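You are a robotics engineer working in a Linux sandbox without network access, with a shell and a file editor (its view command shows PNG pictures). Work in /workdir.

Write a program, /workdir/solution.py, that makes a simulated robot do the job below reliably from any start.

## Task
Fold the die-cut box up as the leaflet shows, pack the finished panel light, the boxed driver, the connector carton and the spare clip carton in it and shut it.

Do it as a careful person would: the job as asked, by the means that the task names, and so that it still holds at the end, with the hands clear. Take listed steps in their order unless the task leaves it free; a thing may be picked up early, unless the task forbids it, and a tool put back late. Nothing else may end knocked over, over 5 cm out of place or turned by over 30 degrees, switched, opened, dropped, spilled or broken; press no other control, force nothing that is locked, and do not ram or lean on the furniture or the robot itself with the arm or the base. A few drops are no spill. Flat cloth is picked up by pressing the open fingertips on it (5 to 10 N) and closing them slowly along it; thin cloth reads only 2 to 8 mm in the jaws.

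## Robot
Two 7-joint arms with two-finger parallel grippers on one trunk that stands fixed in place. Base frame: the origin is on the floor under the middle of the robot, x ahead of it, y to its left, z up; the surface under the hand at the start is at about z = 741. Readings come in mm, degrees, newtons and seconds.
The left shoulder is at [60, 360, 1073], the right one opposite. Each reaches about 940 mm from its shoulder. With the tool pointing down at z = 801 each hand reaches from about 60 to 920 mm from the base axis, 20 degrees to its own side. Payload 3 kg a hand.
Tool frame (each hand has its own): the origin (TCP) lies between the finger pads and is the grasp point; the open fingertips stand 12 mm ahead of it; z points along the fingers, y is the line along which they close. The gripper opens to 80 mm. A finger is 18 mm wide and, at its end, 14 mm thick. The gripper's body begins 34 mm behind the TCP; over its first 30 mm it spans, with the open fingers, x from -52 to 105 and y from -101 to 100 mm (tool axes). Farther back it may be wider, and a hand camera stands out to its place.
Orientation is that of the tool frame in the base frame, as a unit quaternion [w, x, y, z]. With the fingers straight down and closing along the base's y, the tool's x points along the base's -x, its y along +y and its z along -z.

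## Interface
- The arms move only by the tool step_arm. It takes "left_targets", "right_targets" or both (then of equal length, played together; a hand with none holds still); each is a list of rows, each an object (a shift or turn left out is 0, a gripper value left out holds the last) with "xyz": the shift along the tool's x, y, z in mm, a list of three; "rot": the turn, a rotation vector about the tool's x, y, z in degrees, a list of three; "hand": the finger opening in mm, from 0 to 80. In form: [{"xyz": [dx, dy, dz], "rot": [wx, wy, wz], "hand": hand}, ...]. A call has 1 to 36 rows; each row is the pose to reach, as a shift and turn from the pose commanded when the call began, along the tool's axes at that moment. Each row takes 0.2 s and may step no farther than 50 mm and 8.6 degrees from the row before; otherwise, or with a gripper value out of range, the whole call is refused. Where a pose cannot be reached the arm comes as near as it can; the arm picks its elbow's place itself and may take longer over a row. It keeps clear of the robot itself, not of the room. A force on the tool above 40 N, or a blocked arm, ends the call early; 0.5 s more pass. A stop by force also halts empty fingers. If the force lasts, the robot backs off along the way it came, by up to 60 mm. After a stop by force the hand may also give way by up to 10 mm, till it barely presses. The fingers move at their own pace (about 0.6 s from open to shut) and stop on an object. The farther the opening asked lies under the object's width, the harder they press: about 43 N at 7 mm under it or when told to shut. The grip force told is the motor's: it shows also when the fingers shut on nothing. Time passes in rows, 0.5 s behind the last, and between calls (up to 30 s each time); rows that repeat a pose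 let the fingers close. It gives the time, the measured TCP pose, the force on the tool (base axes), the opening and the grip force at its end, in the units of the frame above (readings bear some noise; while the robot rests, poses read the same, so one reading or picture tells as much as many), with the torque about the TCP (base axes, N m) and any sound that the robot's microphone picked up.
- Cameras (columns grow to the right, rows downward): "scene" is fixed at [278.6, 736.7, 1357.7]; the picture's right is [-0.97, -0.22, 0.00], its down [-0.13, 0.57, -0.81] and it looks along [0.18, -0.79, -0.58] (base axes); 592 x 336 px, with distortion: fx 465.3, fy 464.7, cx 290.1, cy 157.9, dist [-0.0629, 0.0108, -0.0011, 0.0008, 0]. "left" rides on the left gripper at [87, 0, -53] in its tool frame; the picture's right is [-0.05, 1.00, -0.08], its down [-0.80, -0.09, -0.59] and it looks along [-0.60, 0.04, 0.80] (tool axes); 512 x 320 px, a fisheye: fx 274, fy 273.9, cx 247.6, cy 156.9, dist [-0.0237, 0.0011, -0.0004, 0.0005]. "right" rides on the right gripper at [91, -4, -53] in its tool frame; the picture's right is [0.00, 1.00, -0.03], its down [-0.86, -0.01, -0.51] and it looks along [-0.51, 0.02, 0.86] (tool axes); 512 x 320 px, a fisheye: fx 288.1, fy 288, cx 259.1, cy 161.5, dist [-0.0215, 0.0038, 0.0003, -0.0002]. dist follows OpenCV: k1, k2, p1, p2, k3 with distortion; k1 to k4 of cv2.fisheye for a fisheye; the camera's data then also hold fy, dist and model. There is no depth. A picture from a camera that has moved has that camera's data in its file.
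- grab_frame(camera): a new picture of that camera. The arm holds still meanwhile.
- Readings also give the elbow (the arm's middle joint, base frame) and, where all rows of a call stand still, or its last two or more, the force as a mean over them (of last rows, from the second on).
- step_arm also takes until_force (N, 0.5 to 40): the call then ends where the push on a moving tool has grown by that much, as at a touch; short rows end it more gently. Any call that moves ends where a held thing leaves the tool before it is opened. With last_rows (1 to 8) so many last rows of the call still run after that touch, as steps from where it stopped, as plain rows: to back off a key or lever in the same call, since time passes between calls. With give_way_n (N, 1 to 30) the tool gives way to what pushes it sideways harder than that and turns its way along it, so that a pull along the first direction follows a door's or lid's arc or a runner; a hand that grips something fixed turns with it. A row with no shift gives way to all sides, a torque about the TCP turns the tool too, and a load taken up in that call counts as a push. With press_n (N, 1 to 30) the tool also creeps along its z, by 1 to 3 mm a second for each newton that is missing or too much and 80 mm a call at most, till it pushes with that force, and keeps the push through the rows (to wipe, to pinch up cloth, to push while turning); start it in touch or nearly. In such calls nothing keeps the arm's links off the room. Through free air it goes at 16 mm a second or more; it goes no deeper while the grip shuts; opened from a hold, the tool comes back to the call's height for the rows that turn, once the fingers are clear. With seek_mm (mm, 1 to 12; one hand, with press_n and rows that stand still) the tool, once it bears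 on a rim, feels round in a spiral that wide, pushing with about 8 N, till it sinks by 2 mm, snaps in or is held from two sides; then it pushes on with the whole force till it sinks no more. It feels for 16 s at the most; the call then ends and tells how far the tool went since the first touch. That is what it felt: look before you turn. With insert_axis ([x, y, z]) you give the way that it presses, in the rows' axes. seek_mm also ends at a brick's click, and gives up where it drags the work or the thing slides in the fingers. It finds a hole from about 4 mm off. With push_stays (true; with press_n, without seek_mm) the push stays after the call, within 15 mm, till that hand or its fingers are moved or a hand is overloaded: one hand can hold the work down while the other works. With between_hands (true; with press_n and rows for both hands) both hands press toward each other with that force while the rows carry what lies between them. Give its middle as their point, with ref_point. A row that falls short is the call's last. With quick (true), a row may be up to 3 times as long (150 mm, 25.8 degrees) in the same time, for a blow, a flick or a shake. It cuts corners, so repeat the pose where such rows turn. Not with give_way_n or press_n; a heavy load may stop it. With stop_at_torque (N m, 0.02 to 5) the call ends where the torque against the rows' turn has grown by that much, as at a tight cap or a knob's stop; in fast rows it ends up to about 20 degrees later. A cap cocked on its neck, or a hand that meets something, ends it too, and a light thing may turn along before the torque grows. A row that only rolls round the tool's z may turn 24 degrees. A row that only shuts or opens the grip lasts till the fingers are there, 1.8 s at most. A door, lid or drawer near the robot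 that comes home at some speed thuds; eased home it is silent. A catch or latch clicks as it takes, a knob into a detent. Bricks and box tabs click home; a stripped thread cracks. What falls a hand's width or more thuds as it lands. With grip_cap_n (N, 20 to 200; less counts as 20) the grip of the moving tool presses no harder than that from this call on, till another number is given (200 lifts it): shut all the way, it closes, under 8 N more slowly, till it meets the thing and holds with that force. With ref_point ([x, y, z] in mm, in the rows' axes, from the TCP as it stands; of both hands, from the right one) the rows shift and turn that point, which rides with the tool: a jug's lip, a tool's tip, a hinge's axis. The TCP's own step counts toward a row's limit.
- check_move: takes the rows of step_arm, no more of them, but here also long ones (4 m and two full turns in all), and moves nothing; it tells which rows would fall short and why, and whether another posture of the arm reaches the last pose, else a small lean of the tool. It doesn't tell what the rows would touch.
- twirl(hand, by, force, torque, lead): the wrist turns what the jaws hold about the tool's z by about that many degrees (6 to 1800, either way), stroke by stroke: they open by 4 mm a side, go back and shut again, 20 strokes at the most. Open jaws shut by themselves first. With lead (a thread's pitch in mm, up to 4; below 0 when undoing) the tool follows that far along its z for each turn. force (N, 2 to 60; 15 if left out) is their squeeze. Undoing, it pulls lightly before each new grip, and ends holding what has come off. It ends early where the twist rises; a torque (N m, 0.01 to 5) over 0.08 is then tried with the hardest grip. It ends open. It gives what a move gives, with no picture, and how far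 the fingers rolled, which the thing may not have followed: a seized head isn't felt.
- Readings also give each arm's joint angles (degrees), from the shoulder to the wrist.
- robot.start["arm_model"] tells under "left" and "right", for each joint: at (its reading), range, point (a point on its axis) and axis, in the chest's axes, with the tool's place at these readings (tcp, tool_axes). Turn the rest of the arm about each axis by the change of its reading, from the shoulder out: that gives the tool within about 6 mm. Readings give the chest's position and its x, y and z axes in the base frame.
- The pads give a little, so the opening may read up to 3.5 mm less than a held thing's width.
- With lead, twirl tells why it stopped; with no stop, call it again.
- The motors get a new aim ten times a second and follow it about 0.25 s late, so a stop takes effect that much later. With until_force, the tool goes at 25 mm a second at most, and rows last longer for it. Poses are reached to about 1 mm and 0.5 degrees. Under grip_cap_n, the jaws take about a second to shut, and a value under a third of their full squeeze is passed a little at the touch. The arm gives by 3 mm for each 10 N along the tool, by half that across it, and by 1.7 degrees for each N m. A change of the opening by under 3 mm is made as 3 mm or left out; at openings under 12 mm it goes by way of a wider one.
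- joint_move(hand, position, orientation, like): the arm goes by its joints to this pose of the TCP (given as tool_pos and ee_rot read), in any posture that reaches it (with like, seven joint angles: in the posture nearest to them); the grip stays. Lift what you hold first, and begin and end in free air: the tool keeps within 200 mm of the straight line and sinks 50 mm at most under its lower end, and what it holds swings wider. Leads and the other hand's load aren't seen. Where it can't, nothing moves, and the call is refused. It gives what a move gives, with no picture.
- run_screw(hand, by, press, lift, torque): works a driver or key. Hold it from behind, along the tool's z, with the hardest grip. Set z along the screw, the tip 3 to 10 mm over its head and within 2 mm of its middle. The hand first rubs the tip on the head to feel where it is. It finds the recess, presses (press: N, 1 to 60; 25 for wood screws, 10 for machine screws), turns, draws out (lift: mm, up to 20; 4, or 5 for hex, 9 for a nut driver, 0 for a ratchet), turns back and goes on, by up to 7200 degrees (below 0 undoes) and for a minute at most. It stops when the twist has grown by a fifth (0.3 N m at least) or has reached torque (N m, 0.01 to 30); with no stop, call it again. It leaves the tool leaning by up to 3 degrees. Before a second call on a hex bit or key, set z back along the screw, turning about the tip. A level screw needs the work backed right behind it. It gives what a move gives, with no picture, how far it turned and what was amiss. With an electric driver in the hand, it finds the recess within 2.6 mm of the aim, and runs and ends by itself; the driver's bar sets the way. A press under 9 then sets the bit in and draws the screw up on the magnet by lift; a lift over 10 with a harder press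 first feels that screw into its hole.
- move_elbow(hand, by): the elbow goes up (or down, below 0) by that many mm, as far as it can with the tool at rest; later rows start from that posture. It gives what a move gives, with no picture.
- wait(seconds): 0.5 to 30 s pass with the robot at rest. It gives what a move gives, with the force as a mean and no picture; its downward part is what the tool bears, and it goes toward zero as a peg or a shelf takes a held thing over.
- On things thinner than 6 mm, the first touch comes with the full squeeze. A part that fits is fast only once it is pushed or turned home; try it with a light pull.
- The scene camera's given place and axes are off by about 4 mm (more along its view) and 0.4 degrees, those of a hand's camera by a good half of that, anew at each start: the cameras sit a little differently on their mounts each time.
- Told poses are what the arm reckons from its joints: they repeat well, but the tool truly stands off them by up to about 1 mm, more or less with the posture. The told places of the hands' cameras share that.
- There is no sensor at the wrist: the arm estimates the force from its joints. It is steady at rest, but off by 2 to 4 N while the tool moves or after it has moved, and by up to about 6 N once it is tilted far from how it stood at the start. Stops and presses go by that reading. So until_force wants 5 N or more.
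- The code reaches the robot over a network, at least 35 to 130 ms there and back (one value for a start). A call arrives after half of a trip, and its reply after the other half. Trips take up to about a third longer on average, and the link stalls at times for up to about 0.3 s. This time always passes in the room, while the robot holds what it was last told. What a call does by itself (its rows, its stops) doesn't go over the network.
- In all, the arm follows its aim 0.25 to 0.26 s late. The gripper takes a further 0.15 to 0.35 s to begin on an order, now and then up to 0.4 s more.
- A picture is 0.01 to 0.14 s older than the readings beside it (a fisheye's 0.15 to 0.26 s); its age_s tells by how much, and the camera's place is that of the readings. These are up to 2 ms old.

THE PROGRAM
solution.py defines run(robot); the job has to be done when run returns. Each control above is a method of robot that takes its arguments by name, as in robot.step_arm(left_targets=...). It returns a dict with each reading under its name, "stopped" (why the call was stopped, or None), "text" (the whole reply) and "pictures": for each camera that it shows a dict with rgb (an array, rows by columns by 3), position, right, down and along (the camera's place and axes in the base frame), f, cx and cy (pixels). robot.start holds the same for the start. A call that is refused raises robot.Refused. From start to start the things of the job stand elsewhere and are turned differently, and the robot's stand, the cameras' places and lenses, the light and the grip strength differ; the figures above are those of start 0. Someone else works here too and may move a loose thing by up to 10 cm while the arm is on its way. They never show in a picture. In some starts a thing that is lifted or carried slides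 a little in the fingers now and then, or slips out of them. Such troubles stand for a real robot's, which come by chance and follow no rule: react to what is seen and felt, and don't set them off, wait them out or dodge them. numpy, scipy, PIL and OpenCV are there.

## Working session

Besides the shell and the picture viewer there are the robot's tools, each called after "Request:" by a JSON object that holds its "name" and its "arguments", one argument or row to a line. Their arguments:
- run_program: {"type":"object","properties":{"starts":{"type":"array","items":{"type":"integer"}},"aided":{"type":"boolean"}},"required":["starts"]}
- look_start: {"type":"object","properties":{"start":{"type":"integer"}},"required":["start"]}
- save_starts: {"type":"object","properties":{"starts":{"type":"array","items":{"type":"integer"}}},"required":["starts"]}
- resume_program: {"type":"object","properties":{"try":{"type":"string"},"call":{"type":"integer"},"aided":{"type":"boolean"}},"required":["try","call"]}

Start 0 reads:
time_s: 0.0
left_tool_pos: [648.4, 155.7, 1020.5]
left_ee_rot: [0.0, 0.0, 1.0, 0.0]
left_ft_force: [0.0, 0.0, 0.0]
left_torque: [0.0, 0.0, 0.0]
left_grip_width: 80.1
left_grasp_force: 0.0
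left_joint angles: [14.5, 15.5, 5.0, 105.7, -1.6, 58.9, 20.2]
left_elbow: [217.0, 311.7, 1355.8]
right_tool_pos: [416.5, -306.8, 1025.0]
right_ee_rot: [-0.001, 0.001, 1.0, 0.0]
right_ft_force: [0.0, 0.0, 0.0]
right_torque: [0.0, 0.0, 0.0]
right_grip_width: 80.1
right_grasp_force: 0.0
right_joint angles: [4.2, -30.3, 4.3, 155.6, 2.7, 54.7, 6.5]
right_elbow: [-28.9, -360.0, 1386.9]
chest position: [-0.1, -0.1, 1073.0]
chest axes: [[1.0, -0.0003, 0.0], [0.0003, 1.0, 0.0], [0.0, 0.0, 1.0]]
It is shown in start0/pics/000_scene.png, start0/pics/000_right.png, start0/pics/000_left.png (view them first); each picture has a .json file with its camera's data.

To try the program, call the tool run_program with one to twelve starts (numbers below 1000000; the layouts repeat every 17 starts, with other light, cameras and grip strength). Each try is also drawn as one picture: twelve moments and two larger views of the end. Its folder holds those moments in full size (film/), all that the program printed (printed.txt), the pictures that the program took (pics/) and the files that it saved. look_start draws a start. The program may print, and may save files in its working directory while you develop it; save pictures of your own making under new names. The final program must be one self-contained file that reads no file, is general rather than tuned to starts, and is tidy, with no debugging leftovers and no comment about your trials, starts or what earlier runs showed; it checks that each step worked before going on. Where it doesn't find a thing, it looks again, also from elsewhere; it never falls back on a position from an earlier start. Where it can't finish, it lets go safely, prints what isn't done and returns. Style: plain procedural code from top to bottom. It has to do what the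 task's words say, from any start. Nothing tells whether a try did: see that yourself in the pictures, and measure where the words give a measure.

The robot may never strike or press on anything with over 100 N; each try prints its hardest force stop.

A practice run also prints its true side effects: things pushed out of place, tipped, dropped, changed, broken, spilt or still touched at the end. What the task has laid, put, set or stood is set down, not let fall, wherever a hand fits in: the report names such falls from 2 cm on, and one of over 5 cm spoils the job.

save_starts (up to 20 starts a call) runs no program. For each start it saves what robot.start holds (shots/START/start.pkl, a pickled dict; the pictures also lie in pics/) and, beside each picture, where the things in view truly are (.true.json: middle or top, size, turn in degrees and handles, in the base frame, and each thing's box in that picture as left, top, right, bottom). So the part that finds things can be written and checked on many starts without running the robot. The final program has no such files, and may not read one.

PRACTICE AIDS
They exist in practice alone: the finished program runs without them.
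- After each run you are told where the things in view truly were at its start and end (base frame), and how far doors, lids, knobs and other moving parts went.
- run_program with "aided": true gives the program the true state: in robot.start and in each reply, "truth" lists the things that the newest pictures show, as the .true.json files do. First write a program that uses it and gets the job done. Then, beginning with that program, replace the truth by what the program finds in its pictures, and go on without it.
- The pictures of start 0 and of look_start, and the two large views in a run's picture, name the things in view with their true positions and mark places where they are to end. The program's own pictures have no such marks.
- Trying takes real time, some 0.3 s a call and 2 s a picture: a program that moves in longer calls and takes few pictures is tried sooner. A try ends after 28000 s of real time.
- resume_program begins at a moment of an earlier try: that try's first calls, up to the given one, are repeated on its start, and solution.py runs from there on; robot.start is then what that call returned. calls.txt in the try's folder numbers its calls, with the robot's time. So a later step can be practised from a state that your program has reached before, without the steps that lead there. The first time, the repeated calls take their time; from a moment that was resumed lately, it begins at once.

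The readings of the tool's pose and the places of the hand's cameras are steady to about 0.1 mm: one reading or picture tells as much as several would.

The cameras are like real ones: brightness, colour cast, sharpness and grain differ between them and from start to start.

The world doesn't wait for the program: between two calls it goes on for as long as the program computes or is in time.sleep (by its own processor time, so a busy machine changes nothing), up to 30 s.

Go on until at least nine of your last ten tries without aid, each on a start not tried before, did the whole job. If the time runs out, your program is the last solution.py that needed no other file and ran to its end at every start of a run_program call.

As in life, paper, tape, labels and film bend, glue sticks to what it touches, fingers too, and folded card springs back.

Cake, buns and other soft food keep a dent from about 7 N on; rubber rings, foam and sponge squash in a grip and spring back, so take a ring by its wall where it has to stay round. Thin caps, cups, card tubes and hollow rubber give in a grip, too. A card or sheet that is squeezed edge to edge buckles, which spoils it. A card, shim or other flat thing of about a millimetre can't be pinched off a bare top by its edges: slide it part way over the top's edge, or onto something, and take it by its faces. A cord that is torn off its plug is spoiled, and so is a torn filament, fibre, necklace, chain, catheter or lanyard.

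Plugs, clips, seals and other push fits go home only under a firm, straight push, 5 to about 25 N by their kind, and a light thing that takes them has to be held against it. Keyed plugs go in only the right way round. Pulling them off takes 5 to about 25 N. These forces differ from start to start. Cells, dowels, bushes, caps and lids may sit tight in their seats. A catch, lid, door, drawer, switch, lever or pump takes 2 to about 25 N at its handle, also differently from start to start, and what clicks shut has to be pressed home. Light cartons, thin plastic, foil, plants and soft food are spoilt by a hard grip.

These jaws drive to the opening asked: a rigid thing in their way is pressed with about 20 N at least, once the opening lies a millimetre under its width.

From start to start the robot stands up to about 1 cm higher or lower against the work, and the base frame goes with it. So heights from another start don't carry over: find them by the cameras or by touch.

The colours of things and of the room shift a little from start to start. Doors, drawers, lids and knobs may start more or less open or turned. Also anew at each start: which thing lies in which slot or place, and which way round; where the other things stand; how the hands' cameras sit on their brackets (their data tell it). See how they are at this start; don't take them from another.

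```bash
cd /workdir; ls -laR . | head -50; cat start0/pics/*.json; nproc; free -g
```

```text
.:
total 16
drwxr-xr-x  4 agent agent 4096 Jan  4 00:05 .
drwxr-xr-x 22 root  root  4096 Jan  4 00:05 ..
drwxr-xr-x  2 agent agent 4096 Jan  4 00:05 pics
drwxr-xr-x  3 agent agent 4096 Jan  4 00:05 start0

./pics:
total 8
drwxr-xr-x 2 agent agent 4096 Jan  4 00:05 .
drwxr-xr-x 4 agent agent 4096 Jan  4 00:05 ..

./start0:
total 12
drwxr-xr-x 3 agent agent 4096 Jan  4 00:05 .
drwxr-xr-x 4 agent agent 4096 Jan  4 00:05 ..
drwxr-xr-x 2 agent agent 4096 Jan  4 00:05 pics

./start0/pics:
total 764
drwxr-xr-x 2 agent agent   4096 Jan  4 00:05 .
drwxr-xr-x 3 agent agent   4096 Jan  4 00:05 ..
-rw-r--r-- 1 agent agent    270 Jan  1  1970 000_left.json
-rw-r--r-- 1 agent agent 225940 Jan  1  1970 000_left.png
-rw-r--r-- 1 agent agent    274 Jan  1  1970 000_right.json
-rw-r--r-- 1 agent agent 257699 Jan  1  1970 000_right.png
-rw-r--r-- 1 agent agent    276 Jan  1  1970 000_scene.json
-rw-r--r-- 1 agent agent 272269 Jan  1  1970 000_scene.png
{"position": [562.0, 154.7, 1073.4], "right": [0.0474, 0.9955, 0.0818], "down": [0.8, -0.0868, 0.5937], "along": [0.5981, 0.0373, -0.8006], "f": 274.0, "cx": 247.6, "cy": 156.9, "fy": 273.9, "dist": [-0.0237, 0.0011, -0.0004, 0.0005], "model": "fisheye", "age_s": 0.262}{"position": [325.5, -310.9, 1077.4], "right": [-0.0011, 0.9997, 0.0264], "down": [0.8629, -0.0124, 0.5052], "along": [0.5053, 0.0233, -0.8626], "f": 288.1, "cx": 259.1, "cy": 161.5, "fy": 288.0, "dist": [-0.0215, 0.0038, 0.0003, -0.0002], "model": "fisheye", "age_s": 0.23}{"position": [278.6, 736.7, 1357.7], "right": [-0.9748, -0.2233, 0.0], "down": [-0.1303, 0.5687, -0.8121], "along": [0.1813, -0.7916, -0.5835], "f": 465.3, "cx": 290.1, "cy": 157.9, "fy": 464.7, "dist": [-0.0629, 0.0108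, -0.0011, 0.0008, 0], "model": "radial", "age_s": 0.064}2
               total        used        free      shared  buff/cache   available
Mem:               3           0           3           0           0           3
Swap:              0           0           0
```

View /workdir/start0/pics/000_scene.png

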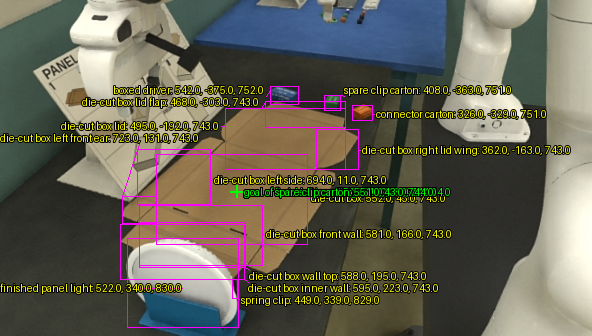

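View /workdir/start0/pics/000_right.png

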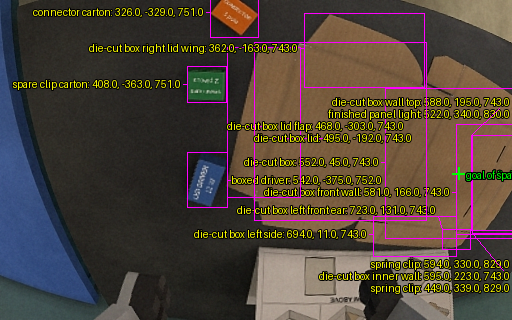

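View /workdir/start0/pics/000_left.png

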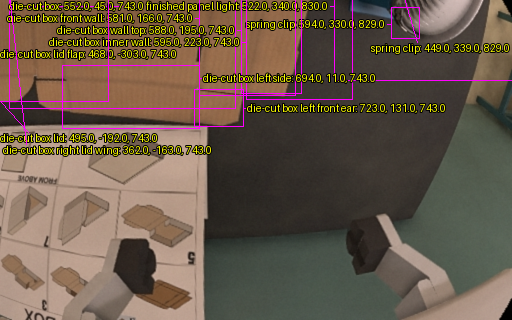

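Request:
{"name": "save_starts", "arguments": {
  "starts": [0,1,2,3,4,5,6,7,8,9,10,11,12,13,14,15,16]
}}

```text
shots/0: start.pkl, pics/000_scene.true.json, pics/000_right.true.json, pics/000_left.true.json
shots/1: start.pkl, pics/000_scene.true.json, pics/000_right.true.json, pics/000_left.true.json
shots/2: start.pkl, pics/000_scene.true.json, pics/000_right.true.json, pics/000_left.true.json
shots/3: start.pkl, pics/000_scene.true.json, pics/000_right.true.json, pics/000_left.true.json
shots/4: start.pkl, pics/000_scene.true.json, pics/000_right.true.json, pics/000_left.true.json
shots/5: start.pkl, pics/000_scene.true.json, pics/000_right.true.json, pics/000_left.true.json
shots/6: start.pkl, pics/000_scene.true.json, pics/000_right.true.json, pics/000_left.true.json
shots/7: start.pkl, pics/000_scene.true.json, pics/000_right.true.json, pics/000_left.true.json
shots/8: start.pkl, pics/000_scene.true.json, pics/000_right.true.json, pics/000_left.true.json
shots/9: start.pkl, pics/000_scene.true.json, pics/000_right.true.json, pics/000_left.true.json
shots/10: start.pkl, pics/000_scene.true.json, pics/000_right.true.json, pics/000_left.true.json
shots/11: start.pkl, pics/000_scene.true.json, pics/000_right.true.json, pics/000_left.true.json
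shots/12: start.pkl, pics/000_scene.true.json, pics/000_right.true.json, pics/000_left.true.json
shots/13: start.pkl, pics/000_scene.true.json, pics/000_right.true.json, pics/000_left.true.json
shots/14: start.pkl, pics/000_scene.true.json, pics/000_right.true.json, pics/000_left.true.json
shots/15: start.pkl, pics/000_scene.true.json, pics/000_right.true.json, pics/000_left.true.json
shots/16: start.pkl, pics/000_scene.true.json, pics/000_right.true.json, pics/000_left.true.json
```

```bash
cd /workdir; ls -R shots/0; cat shots/0/pics/000_scene.true.json; echo; python3 -c "
import pickle
d=pickle.load(open('shots/0/start.pkl','rb'))
for k,v in d.items():
    if k!='pictures': print(k, v)
for k,v in d['pictures'].items():
    print(k,{a:(b if a!='rgb' else b.shape) for a,b in v.items()})
"; python3 -V; pip list 2>/dev/null
```

```text
shots/0:
pics
start.pkl

shots/0/pics:
000_left.json
000_left.png
000_left.true.json
000_right.json
000_right.png
000_right.true.json
000_scene.json
000_scene.png
000_scene.true.json
{"time_s": 0.0, "things": [{"name": "die-cut box", "centre": [552.0, 45.0, 743.0], "size": [239.0, 195.0, 3.0], "yaw": 166.0, "tilt": 0, "foot_top_z": [741.0, 744.0], "box": [156, 154, 307, 244]}, {"name": "finished panel light", "centre": [522.0, 340.0, 830.0], "size": [170.0, 170.0, 36.0], "yaw": -4.0, "tilt": 92, "foot_top_z": [744.0, 915.0], "box": [127, 238, 238, 327]}, {"name": "die-cut box inside", "top": [551.0, 43.0, 744.0], "size": [212.0, 158.0], "yaw": 166.0}, {"name": "boxed driver", "centre": [542.0, -375.0, 752.0], "size": [70.0, 36.0, 22.0], "yaw": 158.0, "tilt": 0, "foot_top_z": [741.0, 763.0], "box": [270, 86, 298, 104]}, {"name": "connector carton", "centre": [326.0, -329.0, 751.0], "size": [42.0, 30.0, 20.0], "yaw": 51.0, "tilt": 0, "foot_top_z":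 [741.0, 761.0], "box": [352, 105, 372, 120]}, {"name": "spare clip carton", "centre": [408.0, -363.0, 751.0], "size": [42.0, 34.0, 20.0], "yaw": -94.0, "tilt": 0, "foot_top_z": [741.0, 761.0], "box": [324, 95, 340, 110]}, {"name": "spring clip", "centre": [594.0, 330.0, 829.0], "handles": [[601.0, 341.0, 830.0]], "moves": "turns", "axis": [0.0, 0.04, -1.0], "pivot": [581.0, 322.0, 829.0], "now": -0.0, "shut_open": [0.0, 140.0]}, {"name": "die-cut box front wall", "centre": [581.0, 166.0, 743.0], "moves": "turns", "axis": [0.97, -0.23, 0.0], "pivot": [575.0, 140.0, 743.0], "now": -0.0, "shut_open": [90.0, 0.0], "box": [139, 205, 262, 265]}, {"name": "die-cut box wall top", "centre": [588.0, 195.0, 743.0], "moves": "turns", "axis": [0.97, -0.23, 0.0], "pivot": [587.0, 191.0, 743.0], "now": -0.0, "shut_open": [90.0, 0.0], "box": [139, 222, 245, 267]}, {"name": "die-cut box lid flap", "centre": [468.0, -303.0, 743.0], "handles": [[465.0, -317.0, 743.0]], "moves": "turns", "axis": [-0.97, 0.23, 0.0], "pivot": [473.0, -281.0, 743.0], "now": 0.0, "shut_open": [90.0, 0.0], "box": [265, 101, 345, 127]}, {"name": "die-cut box left front ear", "centre": [723.0, 131.0, 743.0], "handles": [[718.0, 155.0, 743.0]], "moves": "turns", "axis": [0.97, -0.23, 0.0], "pivot": [717.0, 102.0, 743.0], "now": 0.0, "shut_open": [90.0, 0.0], "box": [122, 196, 156, 223]}, {"name": "die-cut box inner wall", "centre": [595.0, 223.0, 743.0], "handles": [[599.0, 241.0, 743.0]], "moves": "turns", "axis": [0.97, -0.23, 0.0], "pivot": [589.0, 198.0, 743.0], "now": -0.0, "shut_open": [90.0, 0.0], "box": [120, 224, 244, 279]}, {"name": "die-cut box lid", "centre": [495.0, -192.0, 743.0], "moves": "turns", "axis": [-0.97, 0.23, 0.0], "pivot": [517.0, -102.0, 743.0], "now": 0.0, "shut_open": [90.0, 0.0], "box":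 [225, 108, 345, 169]}, {"name": "die-cut box left side", "centre": [694.0, 11.0, 743.0], "moves": "turns", "axis": [-0.23, -0.97, 0.0], "pivot": [668.0, 17.0, 743.0], "now": 0.0, "shut_open": [90.0, 0.0], "box": [137, 149, 210, 204]}, {"name": "die-cut box right lid wing", "centre": [362.0, -163.0, 743.0], "handles": [[343.0, -172.0, 743.0]], "moves": "turns", "axis": [0.23, 0.97, 0.0], "pivot": [383.0, -165.0, 743.0], "now": 0.0, "shut_open": [90.0, 0.0], "box": [316, 129, 358, 169]}, {"name": "spring clip", "centre": [449.0, 339.0, 829.0], "handles": [[443.0, 351.0, 830.0]], "moves": "turns", "axis": [0.0, -0.04, 1.0], "pivot": [461.0, 329.0, 829.0], "now": -0.0, "shut_open": [0.0, 140.0], "box": [232, 279, 237, 298]}]}
stopped None
text time_s: 0.0
left_tool_pos: [648.4, 155.7, 1020.5]
left_ee_rot: [0.0, 0.0, 1.0, 0.0]
left_ft_force: [0.0, 0.0, 0.0]
left_torque: [0.0, 0.0, 0.0]
left_grip_width: 80.1
left_grasp_force: 0.0
left_joint angles: [14.5, 15.5, 5.0, 105.7, -1.6, 58.9, 20.2]
left_elbow: [217.0, 311.7, 1355.8]
right_tool_pos: [416.5, -306.8, 1025.0]
right_ee_rot: [-0.001, 0.001, 1.0, 0.0]
right_ft_force: [0.0, 0.0, 0.0]
right_torque: [0.0, 0.0, 0.0]
right_grip_width: 80.1
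right_grasp_force: 0.0
right_joint angles: [4.2, -30.3, 4.3, 155.6, 2.7, 54.7, 6.5]
right_elbow: [-28.9, -360.0, 1386.9]
chest position: [-0.1, -0.1, 1073.0]
chest axes: [[1.0, -0.0003, 0.0], [0.0003, 1.0, 0.0], [0.0, 0.0, 1.0]]
time_s 0.0
left_tool_pos [648.4, 155.7, 1020.5]
left_ee_rot [0.0, 0.0, 1.0, 0.0]
left_ft_force [0.0, 0.0, 0.0]
left_torque [0.0, 0.0, 0.0]
left_grip_width 80.1
left_grasp_force 0.0
left_joint angles [14.5, 15.5, 5.0, 105.7, -1.6, 58.9, 20.2]
left_elbow [217.0, 311.7, 1355.8]
right_tool_pos [416.5, -306.8, 1025.0]
right_ee_rot [-0.001, 0.001, 1.0, 0.0]
right_ft_force [0.0, 0.0, 0.0]
right_torque [0.0, 0.0, 0.0]
right_grip_width 80.1
right_grasp_force 0.0
right_joint angles [4.2, -30.3, 4.3, 155.6, 2.7, 54.7, 6.5]
right_elbow [-28.9, -360.0, 1386.9]
chest position [-0.1, -0.1, 1073.0]
chest axes [[1.0, -0.0003, 0.0], [0.0003, 1.0, 0.0], [0.0, 0.0, 1.0]]
arm_model {'left': {'at': [14.52, 15.49, 5.04, 105.71, -1.57, 58.88, 20.19], 'range': [[-164.0, 164.0], [-99.0, 99.0], [-164.0, 164.0], [6.0, 174.0], [-164.0, 164.0], [-33.0, 179.0], [-209.0, 119.0]], 'point': [[60.0, 360.0, 0.0], [60.0, 360.0, 0.0], [141.7, 338.8, 304.5], [216.5, 312.0, 282.6], [565.8, 185.9, 154.6], [565.8, 185.9, 154.6], [648.4, 155.5, 47.6]], 'axis': [[0.0, 0.0, -1.0], [0.2507, 0.9681, 0.0], [-0.2585, 0.067, -0.9637], [0.3318, 0.9431, -0.0235], [-0.8033, 0.2955, 0.5171], [0.3452, 0.9385, 0.0], [0.0003, -0.0001, 1.0]], 'slides': [False, False, False, False, False, False, False], 'tcp': [648.3, 155.5, -52.4], 'tool_axes': [[-1.0, 0.0001, 0.0003], [0.0001, 1.0, 0.0001], [-0.0003, 0.0001, -1.0]]}, 'right': {'at': [4.18, -30.28, 4.34, 155.63, 2.67, 54.71, 6.45], 'range': [[-164.0, 164.0], [-99.0, 99.0], [-164.0, 164.0], [6.0, 174.0], [-164.0, 164.0], [-33.0, 179.0], [-209.0, 119.0]],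 'point': [[60.0, -360.0, 0.0], [60.0, -360.0, 0.0], [-98.9, -371.6, 272.9], [-28.5, -360.2, 314.4], [329.6, -316.3, 159.2], [329.6, -316.3, 159.2], [416.9, -306.6, 52.0]], 'axis': [[0.0, 0.0, 1.0], [-0.0728, 0.9973, 0.0], [-0.5029, -0.0367, 0.8636], [-0.1378, 0.9897, -0.0381], [0.8102, 0.0905, -0.5791], [-0.1111, 0.9938, -0.0002], [-0.0017, -0.0004, -1.0]], 'slides': [False, False, False, False, False, False, False], 'tcp': [416.7, -306.7, -48.0], 'tool_axes': [[-1.0, 0.0013, 0.0017], [0.0013, 1.0, -0.0004], [-0.0017, -0.0004, -1.0]]}}
scene {'position': array([ 278.6,  736.7, 1357.7]), 'right': array([-0.9748, -0.2233,  0.    ]), 'down': array([-0.1303,  0.5687, -0.8121]), 'along': array([ 0.1813, -0.7916, -0.5835]), 'f': 465.3, 'cx': 290.1, 'cy': 157.9, 'fy': 464.7, 'dist': array([-0.0629,  0.0108, -0.0011,  0.0008,  0.    ]), 'model': 'radial', 'age_s': 0.064, 'rgb': (336, 592, 3)}
right {'position': array([ 325.5, -310.9, 1077.4]), 'right': array([-0.0011,  0.9997,  0.0264]), 'down': array([ 0.8629, -0.0124,  0.5052]), 'along': array([ 0.5053,  0.0233, -0.8626]), 'f': 288.1, 'cx': 259.1, 'cy': 161.5, 'fy': 288.0, 'dist': array([-0.0215,  0.0038,  0.0003, -0.0002]), 'model': 'fisheye', 'age_s': 0.23, 'rgb': (320, 512, 3)}
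left {'position': array([ 562. ,  154.7, 1073.4]), 'right': array([0.0474, 0.9955, 0.0818]), 'down': array([ 0.8   , -0.0868,  0.5937]), 'along': array([ 0.5981,  0.0373, -0.8006]), 'f': 274.0, 'cx': 247.6, 'cy': 156.9, 'fy': 273.9, 'dist': array([-0.0237,  0.0011, -0.0004,  0.0005]), 'model': 'fisheye', 'age_s': 0.262, 'rgb': (320, 512, 3)}
Python 3.13.15
```

```bash
cd /workdir; mkdir -p v; cat > mont.py <<'E'
import pickle,sys,numpy as np,cv2
from PIL import Image
for cam in ['scene','left','right']:
    ims=[]
    for s in range(17):
        d=pickle.load(open(f'shots/{s}/start.pkl','rb'))
        im=d['pictures'][cam]['rgb'].copy()
        cv2.putText(im,str(s),(5,25),0,0.9,(255,255,0),2)
        ims.append(im)
    ims.append(ims[0]*0)
    for k in range(2):
        sub=ims[9*k:9*k+9]
        Image.fromarray(np.vstack([np.hstack(sub[i*3:i*3+3]) for i in range(3)])).save(f'v/m_{cam}{k}.png')
d=pickle.load(open('shots/0/start.pkl','rb'))
for cam in ['scene','left','right']:
    im=d['pictures'][cam]['rgb']
    Image.fromarray(cv2.resize(im,None,fx=3,fy=3,interpolation=cv2.INTER_CUBIC)).save(f'v/s0_{cam}.png')
E
python3 mont.py; python3 - <<'E'
import json,glob
for s in range(17):
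    T={}
    for f in glob.glob(f'/workdir/shots/{s}/pics/*.true.json'):
        for t in json.load(open(f))['things']:
            T[t['name']]=t
    print(s,' | '.join(f"{n[:6]} {[int(x) for x in T[n]['centre']]} {[int(x) for x in T[n]['size']]} {int(T[n]['yaw'])}" for n in ['die-cut box','finished panel light','boxed driver','connector carton','spare clip carton'] if n in T), T.get('die-cut box inside',{}).get('size'), T.get('finished panel light',{}).get('tilt'))
names=set()
for f in glob.glob(f'/workdir/shots/*/pics/*.true.json'):
    for t in json.load(open(f))['things']: names.add(t['name'])
print(names)
E
```

```text
0 die-cu [552, 45, 743] [239, 195, 3] 166 | finish [522, 340, 830] [170, 170, 36] -4 | boxed  [542, -375, 752] [70, 36, 22] 158 | connec [326, -329, 751] [42, 30, 20] 51 | spare  [408, -363, 751] [42, 34, 20] -94 [212.0, 158.0] 92
1 die-cu [594, -31, 733] [239, 195, 3] 175 | finish [540, 247, 820] [170, 170, 36] -3 | boxed  [390, -475, 743] [70, 36, 22] -179 | connec [487, -505, 742] [42, 30, 20] 40 | spare  [768, -539, 742] [42, 34, 20] 174 [212.0, 158.0] 92
2 die-cu [450, 150, 750] [239, 195, 3] -177 | finish [509, 491, 837] [170, 170, 36] -4 | boxed  [590, -259, 759] [70, 36, 22] 52 | connec [410, -312, 758] [42, 30, 20] -133 | spare  [742, -240, 758] [42, 34, 20] 125 [212.0, 158.0] 92
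3 die-cu [662, 85, 740] [239, 195, 3] 171 | finish [669, 366, 827] [170, 170, 36] 3 | boxed  [934, -261, 750] [70, 36, 22] 78 | connec [757, -503, 749] [42, 30, 20] -8 | spare  [749, -401, 749] [42, 34, 20] 81 [212.0, 158.0] 92
4 die-cu [590, -99, 750] [239, 195, 3] 151 | finish [666, 219, 836] [170, 170, 36] -6 | boxed  [640, -439, 759] [70, 36, 22] -131 | connec [473, -512, 758] [42, 30, 20] -135 | spare  [716, -553, 758] [42, 34, 20] 139 [212.0, 158.0] 92
5 die-cu [608, -6, 744] [239, 195, 3] 159 | finish [645, 289, 831] [170, 170, 36] -7 | boxed  [607, -486, 754] [70, 36, 22] 68 | connec [671, -496, 753] [42, 30, 20] -8 | spare  [459, -470, 753] [42, 34, 20] 168 [212.0, 158.0] 92
6 die-cu [651, 77, 739] [239, 195, 3] 142 | finish [642, 366, 826] [170, 170, 36] 2 | boxed  [883, -453, 749] [70, 36, 22] -113 | connec [514, -429, 748] [42, 30, 20] 28 | spare  [698, -463, 748] [42, 34, 20] 30 [212.0, 158.0] 92
7 die-cu [545, 85, 738] [239, 195, 3] -161 | finish [536, 384, 825] [170, 170, 36] 6 | boxed  [865, -284, 748] [70, 36, 22] -160 | connec [652, -403, 747] [42, 30, 20] -48 | spare  [490, -290, 747] [42, 34, 20] 127 [212.0, 158.0] 92
8 die-cu [607, 23, 746] [239, 195, 3] 169 | finish [624, 336, 833] [170, 170, 36] 0 | boxed  [572, -496, 755] [70, 36, 22] -91 | connec [840, -404, 754] [42, 30, 20] 8 | spare  [561, -387, 754] [42, 34, 20] 99 [212.0, 158.0] 92
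9 die-cu [674, 55, 749] [239, 195, 3] 176 | finish [609, 308, 835] [170, 170, 36] 6 | boxed  [648, -501, 758] [70, 36, 22] -114 | connec [635, -372, 757] [42, 30, 20] 168 | spare  [766, -399, 757] [42, 34, 20] 137 [212.0, 158.0] 92
10 die-cu [535, 10, 738] [239, 195, 3] -172 | finish [569, 374, 825] [170, 170, 36] 2 | boxed  [778, -315, 747] [70, 36, 22] 7 | connec [528, -412, 746] [42, 30, 20] 38 | spare  [664, -393, 746] [42, 34, 20] 48 [212.0, 158.0] 92
11 die-cu [569, 15, 740] [239, 195, 3] 142 | finish [577, 302, 827] [170, 170, 36] -6 | boxed  [638, -348, 750] [70, 36, 22] -177 | connec [360, -449, 749] [42, 30, 20] -175 | spare  [456, -406, 749] [42, 34, 20] -8 [212.0, 158.0] 92
12 die-cu [546, 13, 733] [239, 195, 3] 170 | finish [522, 382, 820] [170, 170, 36] 4 | boxed  [453, -428, 742] [70, 36, 22] -17 | connec [631, -510, 741] [42, 30, 20] -179 | spare  [709, -329, 741] [42, 34, 20] -95 [212.0, 158.0] 92
13 die-cu [561, 4, 750] [239, 195, 3] -178 | finish [555, 278, 837] [170, 170, 36] 2 | boxed  [723, -574, 759] [70, 36, 22] -124 | connec [515, -452, 758] [42, 30, 20] -122 | spare  [748, -425, 758] [42, 34, 20] -171 [212.0, 158.0] 92
14 die-cu [679, -60, 748] [239, 195, 3] 178 | finish [672, 352, 835] [170, 170, 36] 1 | boxed  [908, -394, 758] [70, 36, 22] -175 | connec [882, -334, 757] [42, 30, 20] 29 | spare  [660, -492, 757] [42, 34, 20] 32 [212.0, 158.0] 92
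15 die-cu [572, -99, 741] [239, 195, 3] -179 | finish [630, 195, 828] [170, 170, 36] -3 | boxed  [501, -583, 751] [70, 36, 22] -101 | connec [890, -531, 750] [42, 30, 20] -8 | spare  [730, -548, 750] [42, 34, 20] 178 [212.0, 158.0] 92
16 die-cu [643, -86, 733] [239, 195, 3] 162 | finish [682, 248, 820] [170, 170, 36] -5 | boxed  [741, -622, 742] [70, 36, 22] 58 | connec [748, -483, 741] [42, 30, 20] 112 | spare  [567, -576, 741] [42, 34, 20] 108 [212.0, 158.0] 92
{'die-cut box lid flap', 'die-cut box inside', 'die-cut box right side', 'die-cut box inner wall', 'die-cut box lid', 'die-cut box', 'die-cut box wall top', 'spring clip', 'die-cut box left lid wing', 'die-cut box left back ear', 'finished panel light', 'die-cut box right front ear', 'die-cut box left front ear', 'connector carton', 'boxed driver', 'spare clip carton', 'die-cut box right lid wing', 'die-cut box front wall', 'die-cut box back wall', 'die-cut box right back ear', 'die-cut box left side'}
```

View /workdir/v/s0_scene.png

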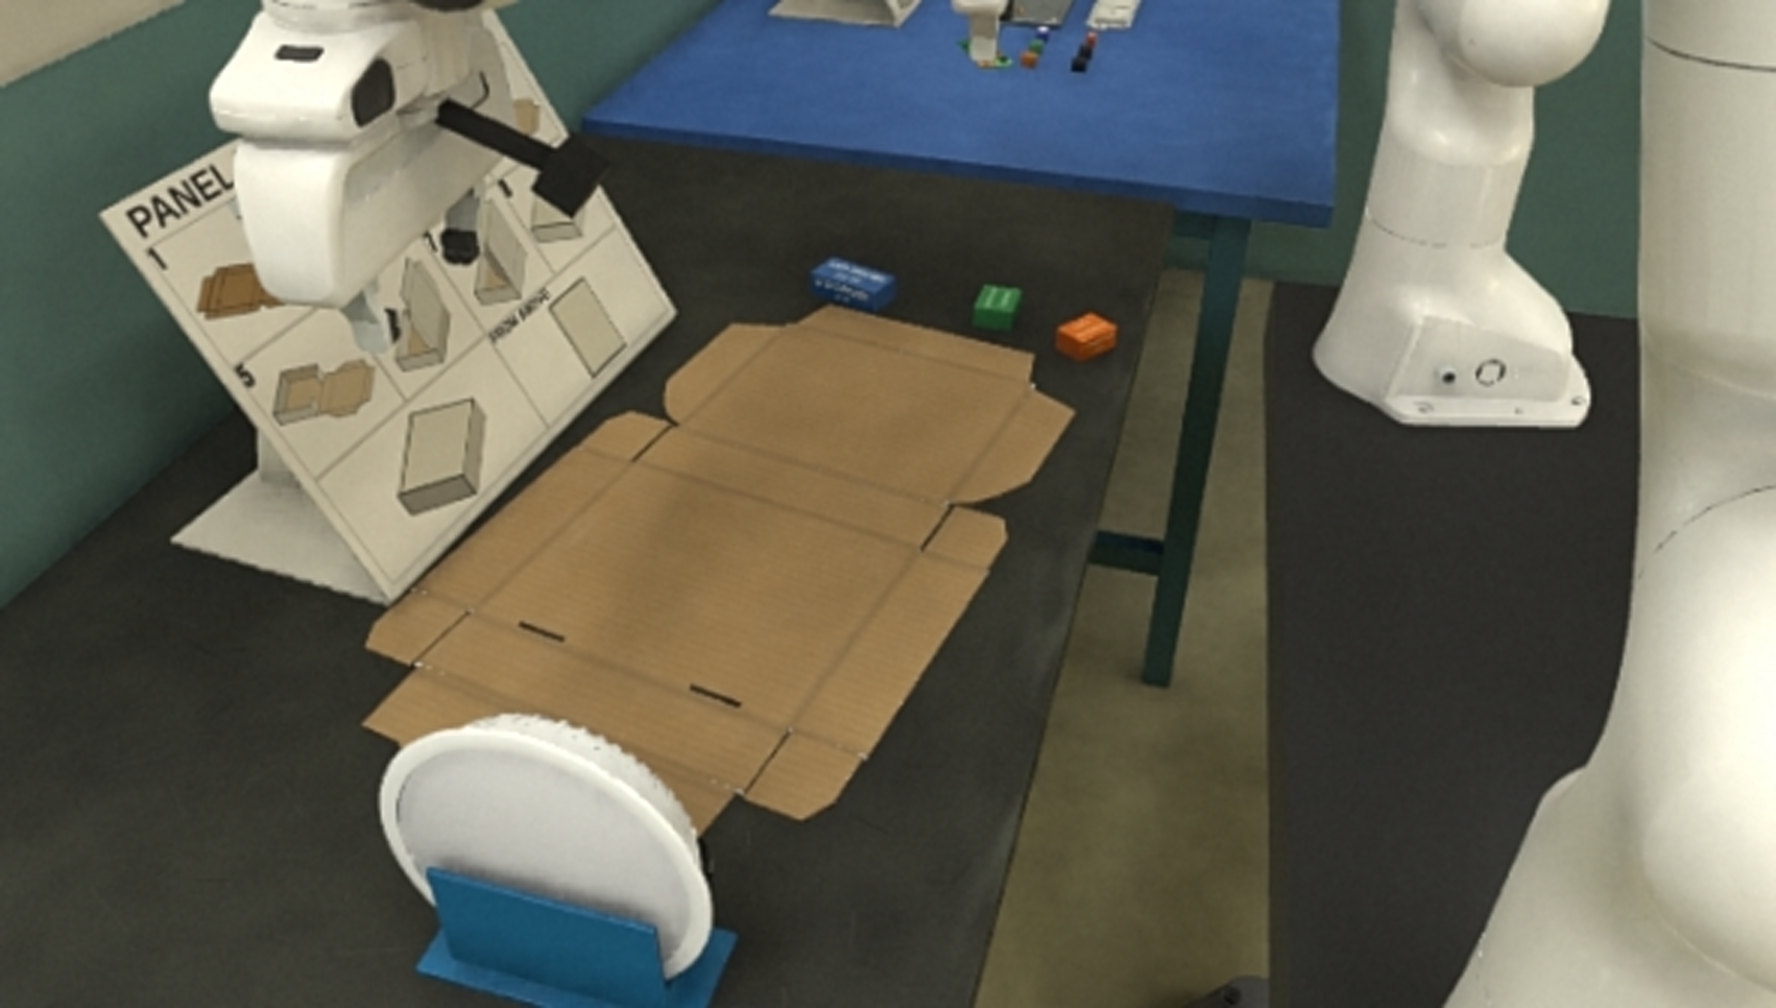

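View /workdir/v/m_scene0.png

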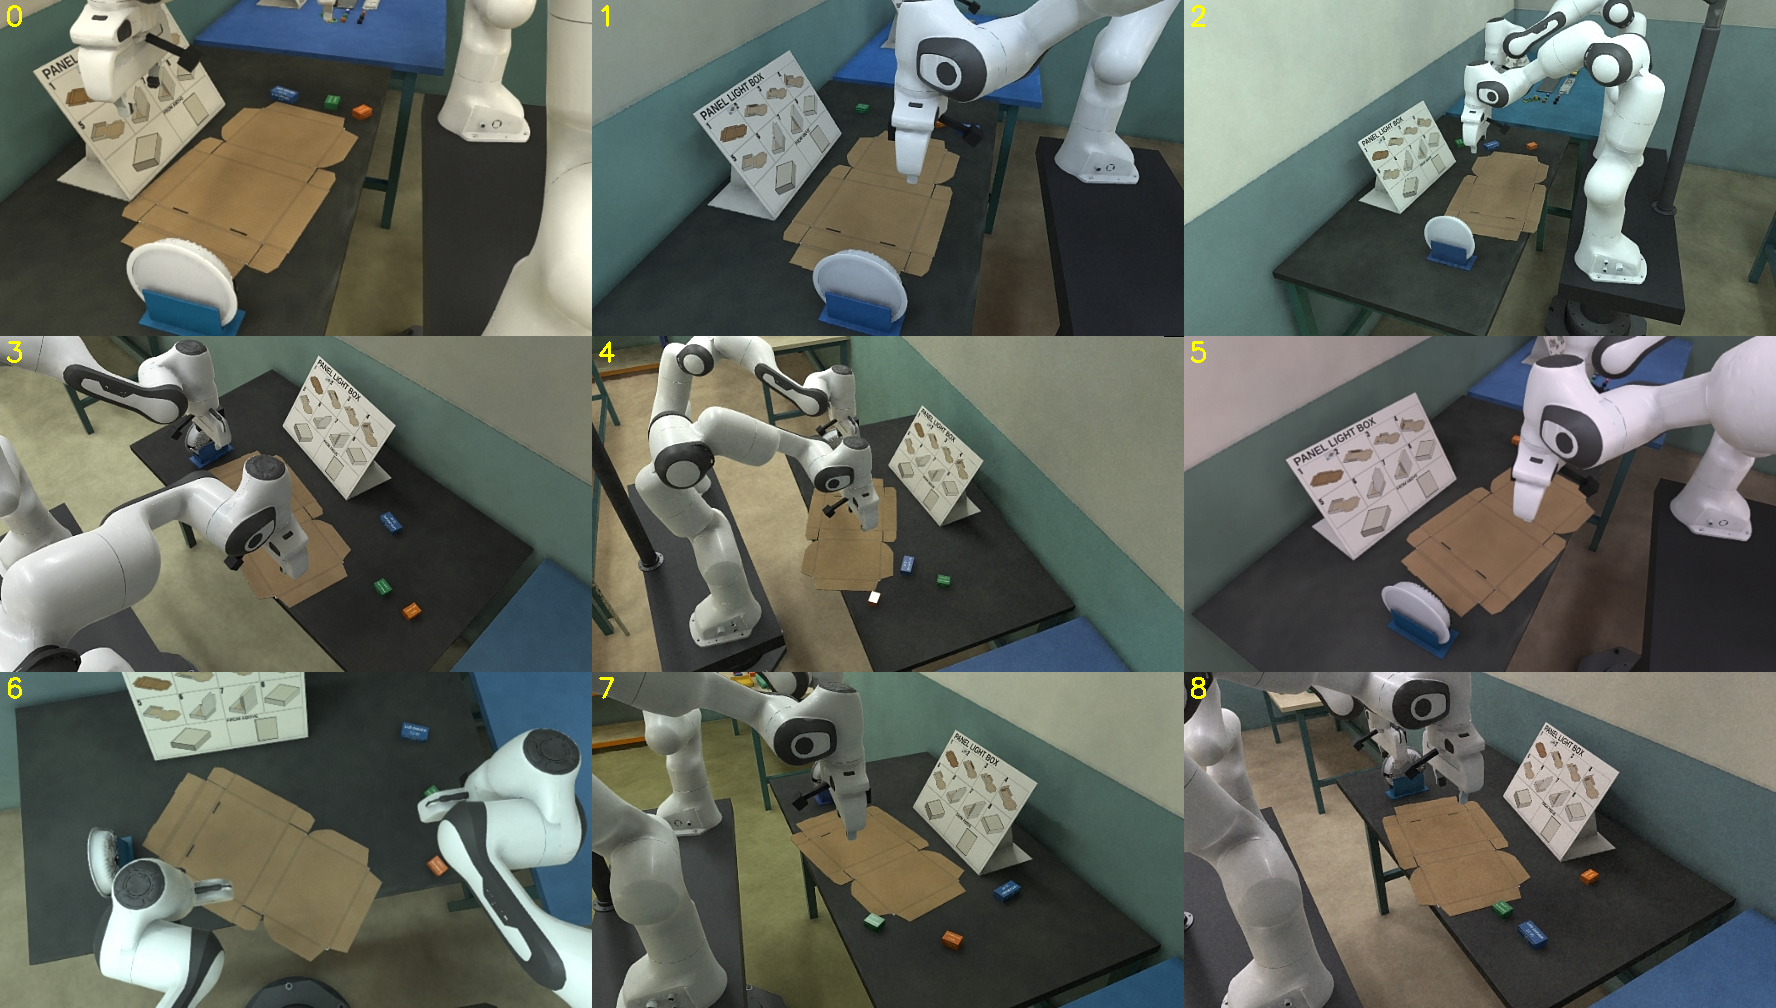

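View /workdir/v/m_scene1.png

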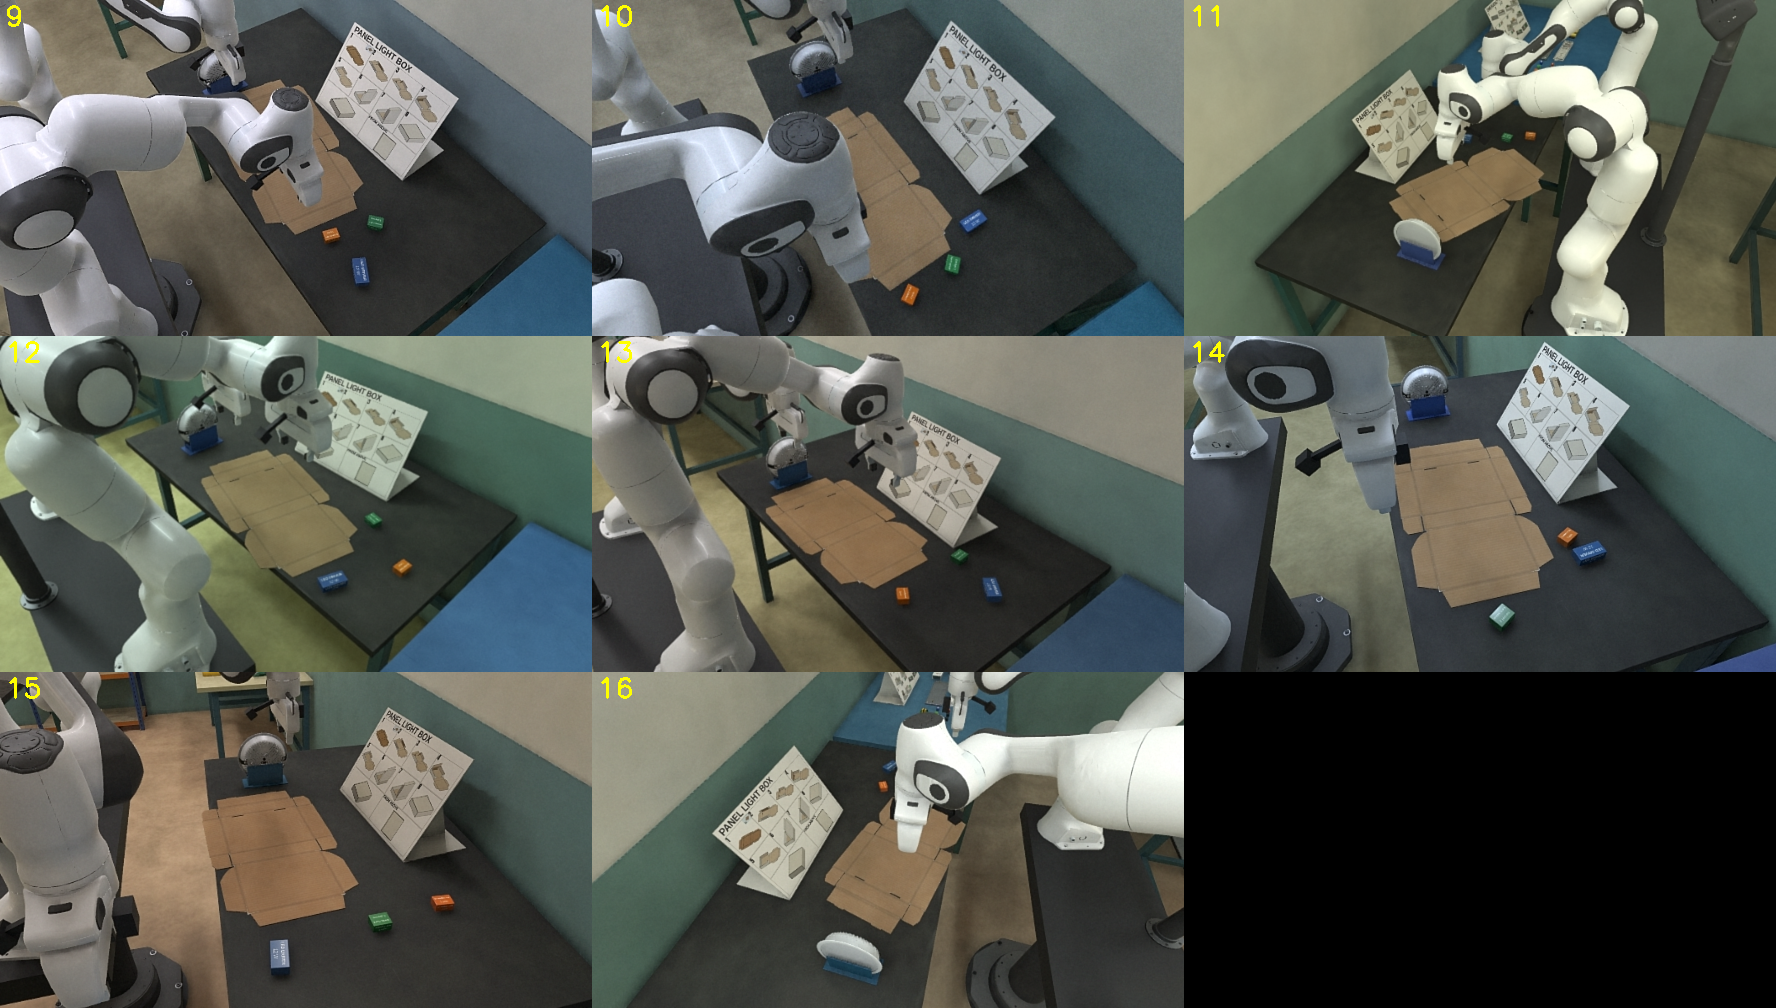

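```bash
cd /workdir; python3 - <<'E'
import json,glob,numpy as np,pickle
from collections import defaultdict
acc=defaultdict(list)
for s in range(17):
    T={}
    for f in glob.glob(f'/workdir/shots/{s}/pics/*.true.json'):
        for t in json.load(open(f))['things']:
            T[t['name']]=t
    b=T['die-cut box'];c=np.array(b['centre']);a=np.radians(b['yaw']-180)
    # refine yaw
    if 'die-cut box lid flap' in T:
        v=c-np.array(T['die-cut box lid flap']['centre']); a=np.arctan2(v[1],v[0])-np.pi/2
    R=np.array([[np.cos(a),-np.sin(a),0],[np.sin(a),np.cos(a),0],[0,0,1]])
    for n,t in T.items():
        if n.startswith('die-cut box ') and 'pivot' in t:
            acc[n].append(np.r_[R.T@(np.array(t['centre'])-c),R.T@(np.array(t['pivot'])-c),R.T@np.array(t['axis']),R.T@(np.array(t['handles'][0])-c) if 'handles' in t else [0,0,0],t['now'],t['shut_open']])
    d=pickle.load(open(f'/workdir/shots/{s}/start.pkl','rb'))
    print(s,d['left_tool_pos'],d['right_tool_pos'],d['left_ee_rot'],d['right_ee_rot'],d['chest position'],d['pictures']['scene']['position'],d['pictures']['scene']['rgb'].shape,d['pictures']['left']['rgb'].shape,d['pictures']['left']['model'])
np.set_printoptions(precision=1,suppress=True,linewidth=200)
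for n in sorted(acc): print(n[12:].ljust(16),len(acc[n]),np.mean(acc[n],0), np.std(acc[n],0).max().round(1))
E
```

```text
0 [648.4, 155.7, 1020.5] [416.5, -306.8, 1025.0] [0.0, 0.0, 1.0, 0.0] [-0.001, 0.001, 1.0, 0.0] [-0.1, -0.1, 1073.0] [ 278.6  736.7 1357.7] (336, 592, 3) (320, 512, 3) fisheye
1 [478.9, 78.3, 977.0] [511.0, -470.8, 1061.5] [0.0, 0.0, 1.0, 0.0] [0.0, 0.0, 1.0, 0.0] [-0.0, 0.0, 1073.0] [ 403.4  662.7 1374.7] (336, 592, 3) (320, 512, 3) fisheye
2 [508.5, 206.4, 1023.7] [579.4, -261.0, 1051.4] [0.0, 0.001, 1.0, 0.0] [0.0, 0.0, 1.0, 0.0] [-0.0, -0.0, 1073.1] [ 100.7 1491.2 1741.1] (336, 592, 3) (320, 512, 3) fisheye
3 [570.1, 158.0, 1042.2] [463.4, -268.9, 1065.4] [0.0, 0.0, 1.0, 0.0] [0.0, 0.0, 1.0, 0.0] [-0.3, 0.2, 1073.1] [ 169.5 -699.4 1906.6] (336, 592, 3) (320, 512, 3) fisheye
4 [623.9, 26.0, 1007.0] [484.0, -375.0, 1007.1] [0.0, 0.001, 1.0, 0.0] [0.0, 0.0, 1.0, 0.0] [-0.1, 0.0, 1072.9] [   50.1 -1311.9  2011.3] (336, 592, 3) (320, 512, 3) fisheye
5 [481.4, 61.3, 1011.6] [497.5, -360.8, 987.9] [0.0, 0.0, 1.0, 0.0] [0.0, -0.003, 1.0, -0.002] [0.0, -0.1, 1073.1] [ 396.   582.9 1502.8] (336, 592, 3) (320, 512, 3) fisheye
6 [502.2, 162.4, 990.9] [574.7, -388.9, 1074.4] [0.0, 0.0, 1.0, 0.0] [0.001, -0.001, 1.0, -0.001] [0.1, -0.0, 1073.0] [ 403.   -22.3 1885.7] (336, 592, 3) (320, 512, 3) fisheye
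7 [504.2, 192.9, 1028.1] [437.8, -274.8, 1044.3] [0.0, 0.0, 1.0, 0.0] [0.001, -0.001, 1.0, 0.0] [-0.2, 0.2, 1073.1] [  284.8 -1096.1  1566.6] (336, 592, 3) (320, 512, 3) fisheye
8 [498.2, 134.6, 983.2] [471.5, -303.1, 1086.0] [0.0, 0.0, 1.0, 0.0] [0.0, 0.0, 1.0, 0.0] [-0.1, -0.0, 1073.0] [   68.5 -1062.4  1534.7] (336, 592, 3) (320, 512, 3) fisheye
9 [575.6, 134.2, 989.4] [552.8, -304.7, 998.9] [0.0, 0.0, 1.0, 0.0] [0.0, 0.0, 1.0, 0.0] [0.0, 0.0, 1073.0] [ 282.1 -827.5 1880.2] (336, 592, 3) (320, 512, 3) fisheye
10 [595.2, 184.1, 1037.2] [417.4, -307.3, 1072.3] [0.0, 0.0, 1.0, 0.0] [-0.001, 0.001, 1.0, 0.0] [-0.0, -0.0, 1072.8] [ 405.3 -528.2 1637.6] (336, 592, 3) (320, 512, 3) fisheye
11 [503.7, 135.0, 1074.7] [504.5, -314.1, 983.9] [0.0, -0.002, 1.0, -0.001] [0.0, -0.002, 1.0, 0.0] [0.1, -0.3, 1072.7] [ 135.1 1159.6 1926.9] (336, 592, 3) (320, 512, 3) fisheye
12 [478.8, 78.1, 1005.9] [461.8, -263.6, 1069.2] [0.0, 0.0, 1.0, 0.0] [0.001, 0.0, 1.0, 0.0] [0.1, -0.1, 1072.9] [ -83.5 -941.5 1623.9] (336, 592, 3) (320, 512, 3) fisheye
13 [479.7, 76.1, 1022.2] [536.7, -333.5, 1067.8] [0.001, -0.001, 1.0, 0.0] [0.0, 0.0, 1.0, 0.0] [-0.2, 0.1, 1072.9] [  -42.3 -1115.9  1617. ] (336, 592, 3) (320, 512, 3) fisheye
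14 [479.7, 69.7, 1023.4] [480.5, -374.0, 1054.7] [0.0, 0.0, 1.0, 0.0] [0.0, 0.0, 1.0, 0.0] [0.1, -0.1, 1072.9] [ 499.7 -860.6 1456.3] (336, 592, 3) (320, 512, 3) fisheye
15 [661.9, 3.5, 980.9] [248.6, -735.1, 995.3] [0.001, 0.001, 1.0, -0.001] [0.0, 0.0, 1.0, 0.0] [-0.0, -0.1, 1072.9] [  396.  -1150.2  1423.3] (336, 592, 3) (320, 512, 3) fisheye
16 [575.0, 15.4, 1042.5] [494.0, -451.4, 1067.8] [0.0, -0.001, 1.0, 0.0] [0.0, 0.0, 1.0, 0.0] [0.0, 0.2, 1072.9] [ 547.   502.4 1584.6] (336, 592, 3) (320, 512, 3) fisheye
back wall        7 [  -0.  -124.3    0.    -0.1  -97.7    0.    -1.    -0.     0.     0.     0.     0.     0.    90.     0. ] 0.5
front wall       17 [ -0.1 124.3   0.   -0.   97.5   0.    1.    0.    0.    0.    0.    0.    0.   90.    0. ] 0.6
inner wall       15 [ -0.  183.4   0.   -0.1 157.4   0.    1.    0.    0.   -0.1 201.6   0.    0.   90.    0. ] 0.8
left back ear    3 [ 146.3 -123.9    0.   146.6  -94.4    0.    -1.    -0.     0.   135.9 -146.4    0.     0.    90.     0. ] 0.3
left front ear   5 [145.6 123.8   0.  146.6  94.6   0.    1.    0.    0.  135.2 146.2   0.    0.   90.    0. ] 0.7
left lid wing    4 [ 136.2 -246.9    0.   115.3 -243.5    0.     0.    -1.     0.   152.3 -259.4    0.     0.    90.     0. ] 0.4
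left side        5 [146.    0.3   0.  119.5   0.2   0.    0.   -1.    0.    0.    0.    0.    0.   90.    0. ] 0.8
lid              10 [   0.2 -243.3    0.     0.3 -150.7    0.    -1.    -0.     0.     0.     0.     0.     0.    90.     0. ] 0.4
lid flap         14 [  -0.  -358.     0.     0.  -335.7    0.    -1.    -0.     0.     0.1 -372.8    0.     0.    90.     0. ] 0.5
right back ear   9 [-146.1 -123.7    0.  -146.8  -94.2    0.    -1.    -0.     0.  -141.9 -146.     0.     0.    90.     0. ] 0.4
right front ear  14 [-146.1  123.4    0.  -146.8   94.     0.     1.     0.     0.  -141.8  146.1    0.     0.    90.     0. ] 0.7
right lid wing   8 [-135.6 -247.     0.  -114.6 -243.5    0.    -0.     1.     0.  -151.8 -259.5    0.     0.    90.     0. ] 0.8
right side       13 [-146.1    0.     0.  -119.4   -0.1    0.    -0.     1.     0.     0.     0.     0.     0.    90.     0. ] 0.5
wall top         16 [ -0.1 154.3   0.   -0.2 150.5   0.    1.    0.    0.    0.    0.    0.    0.   90.    0. ] 0.7
```

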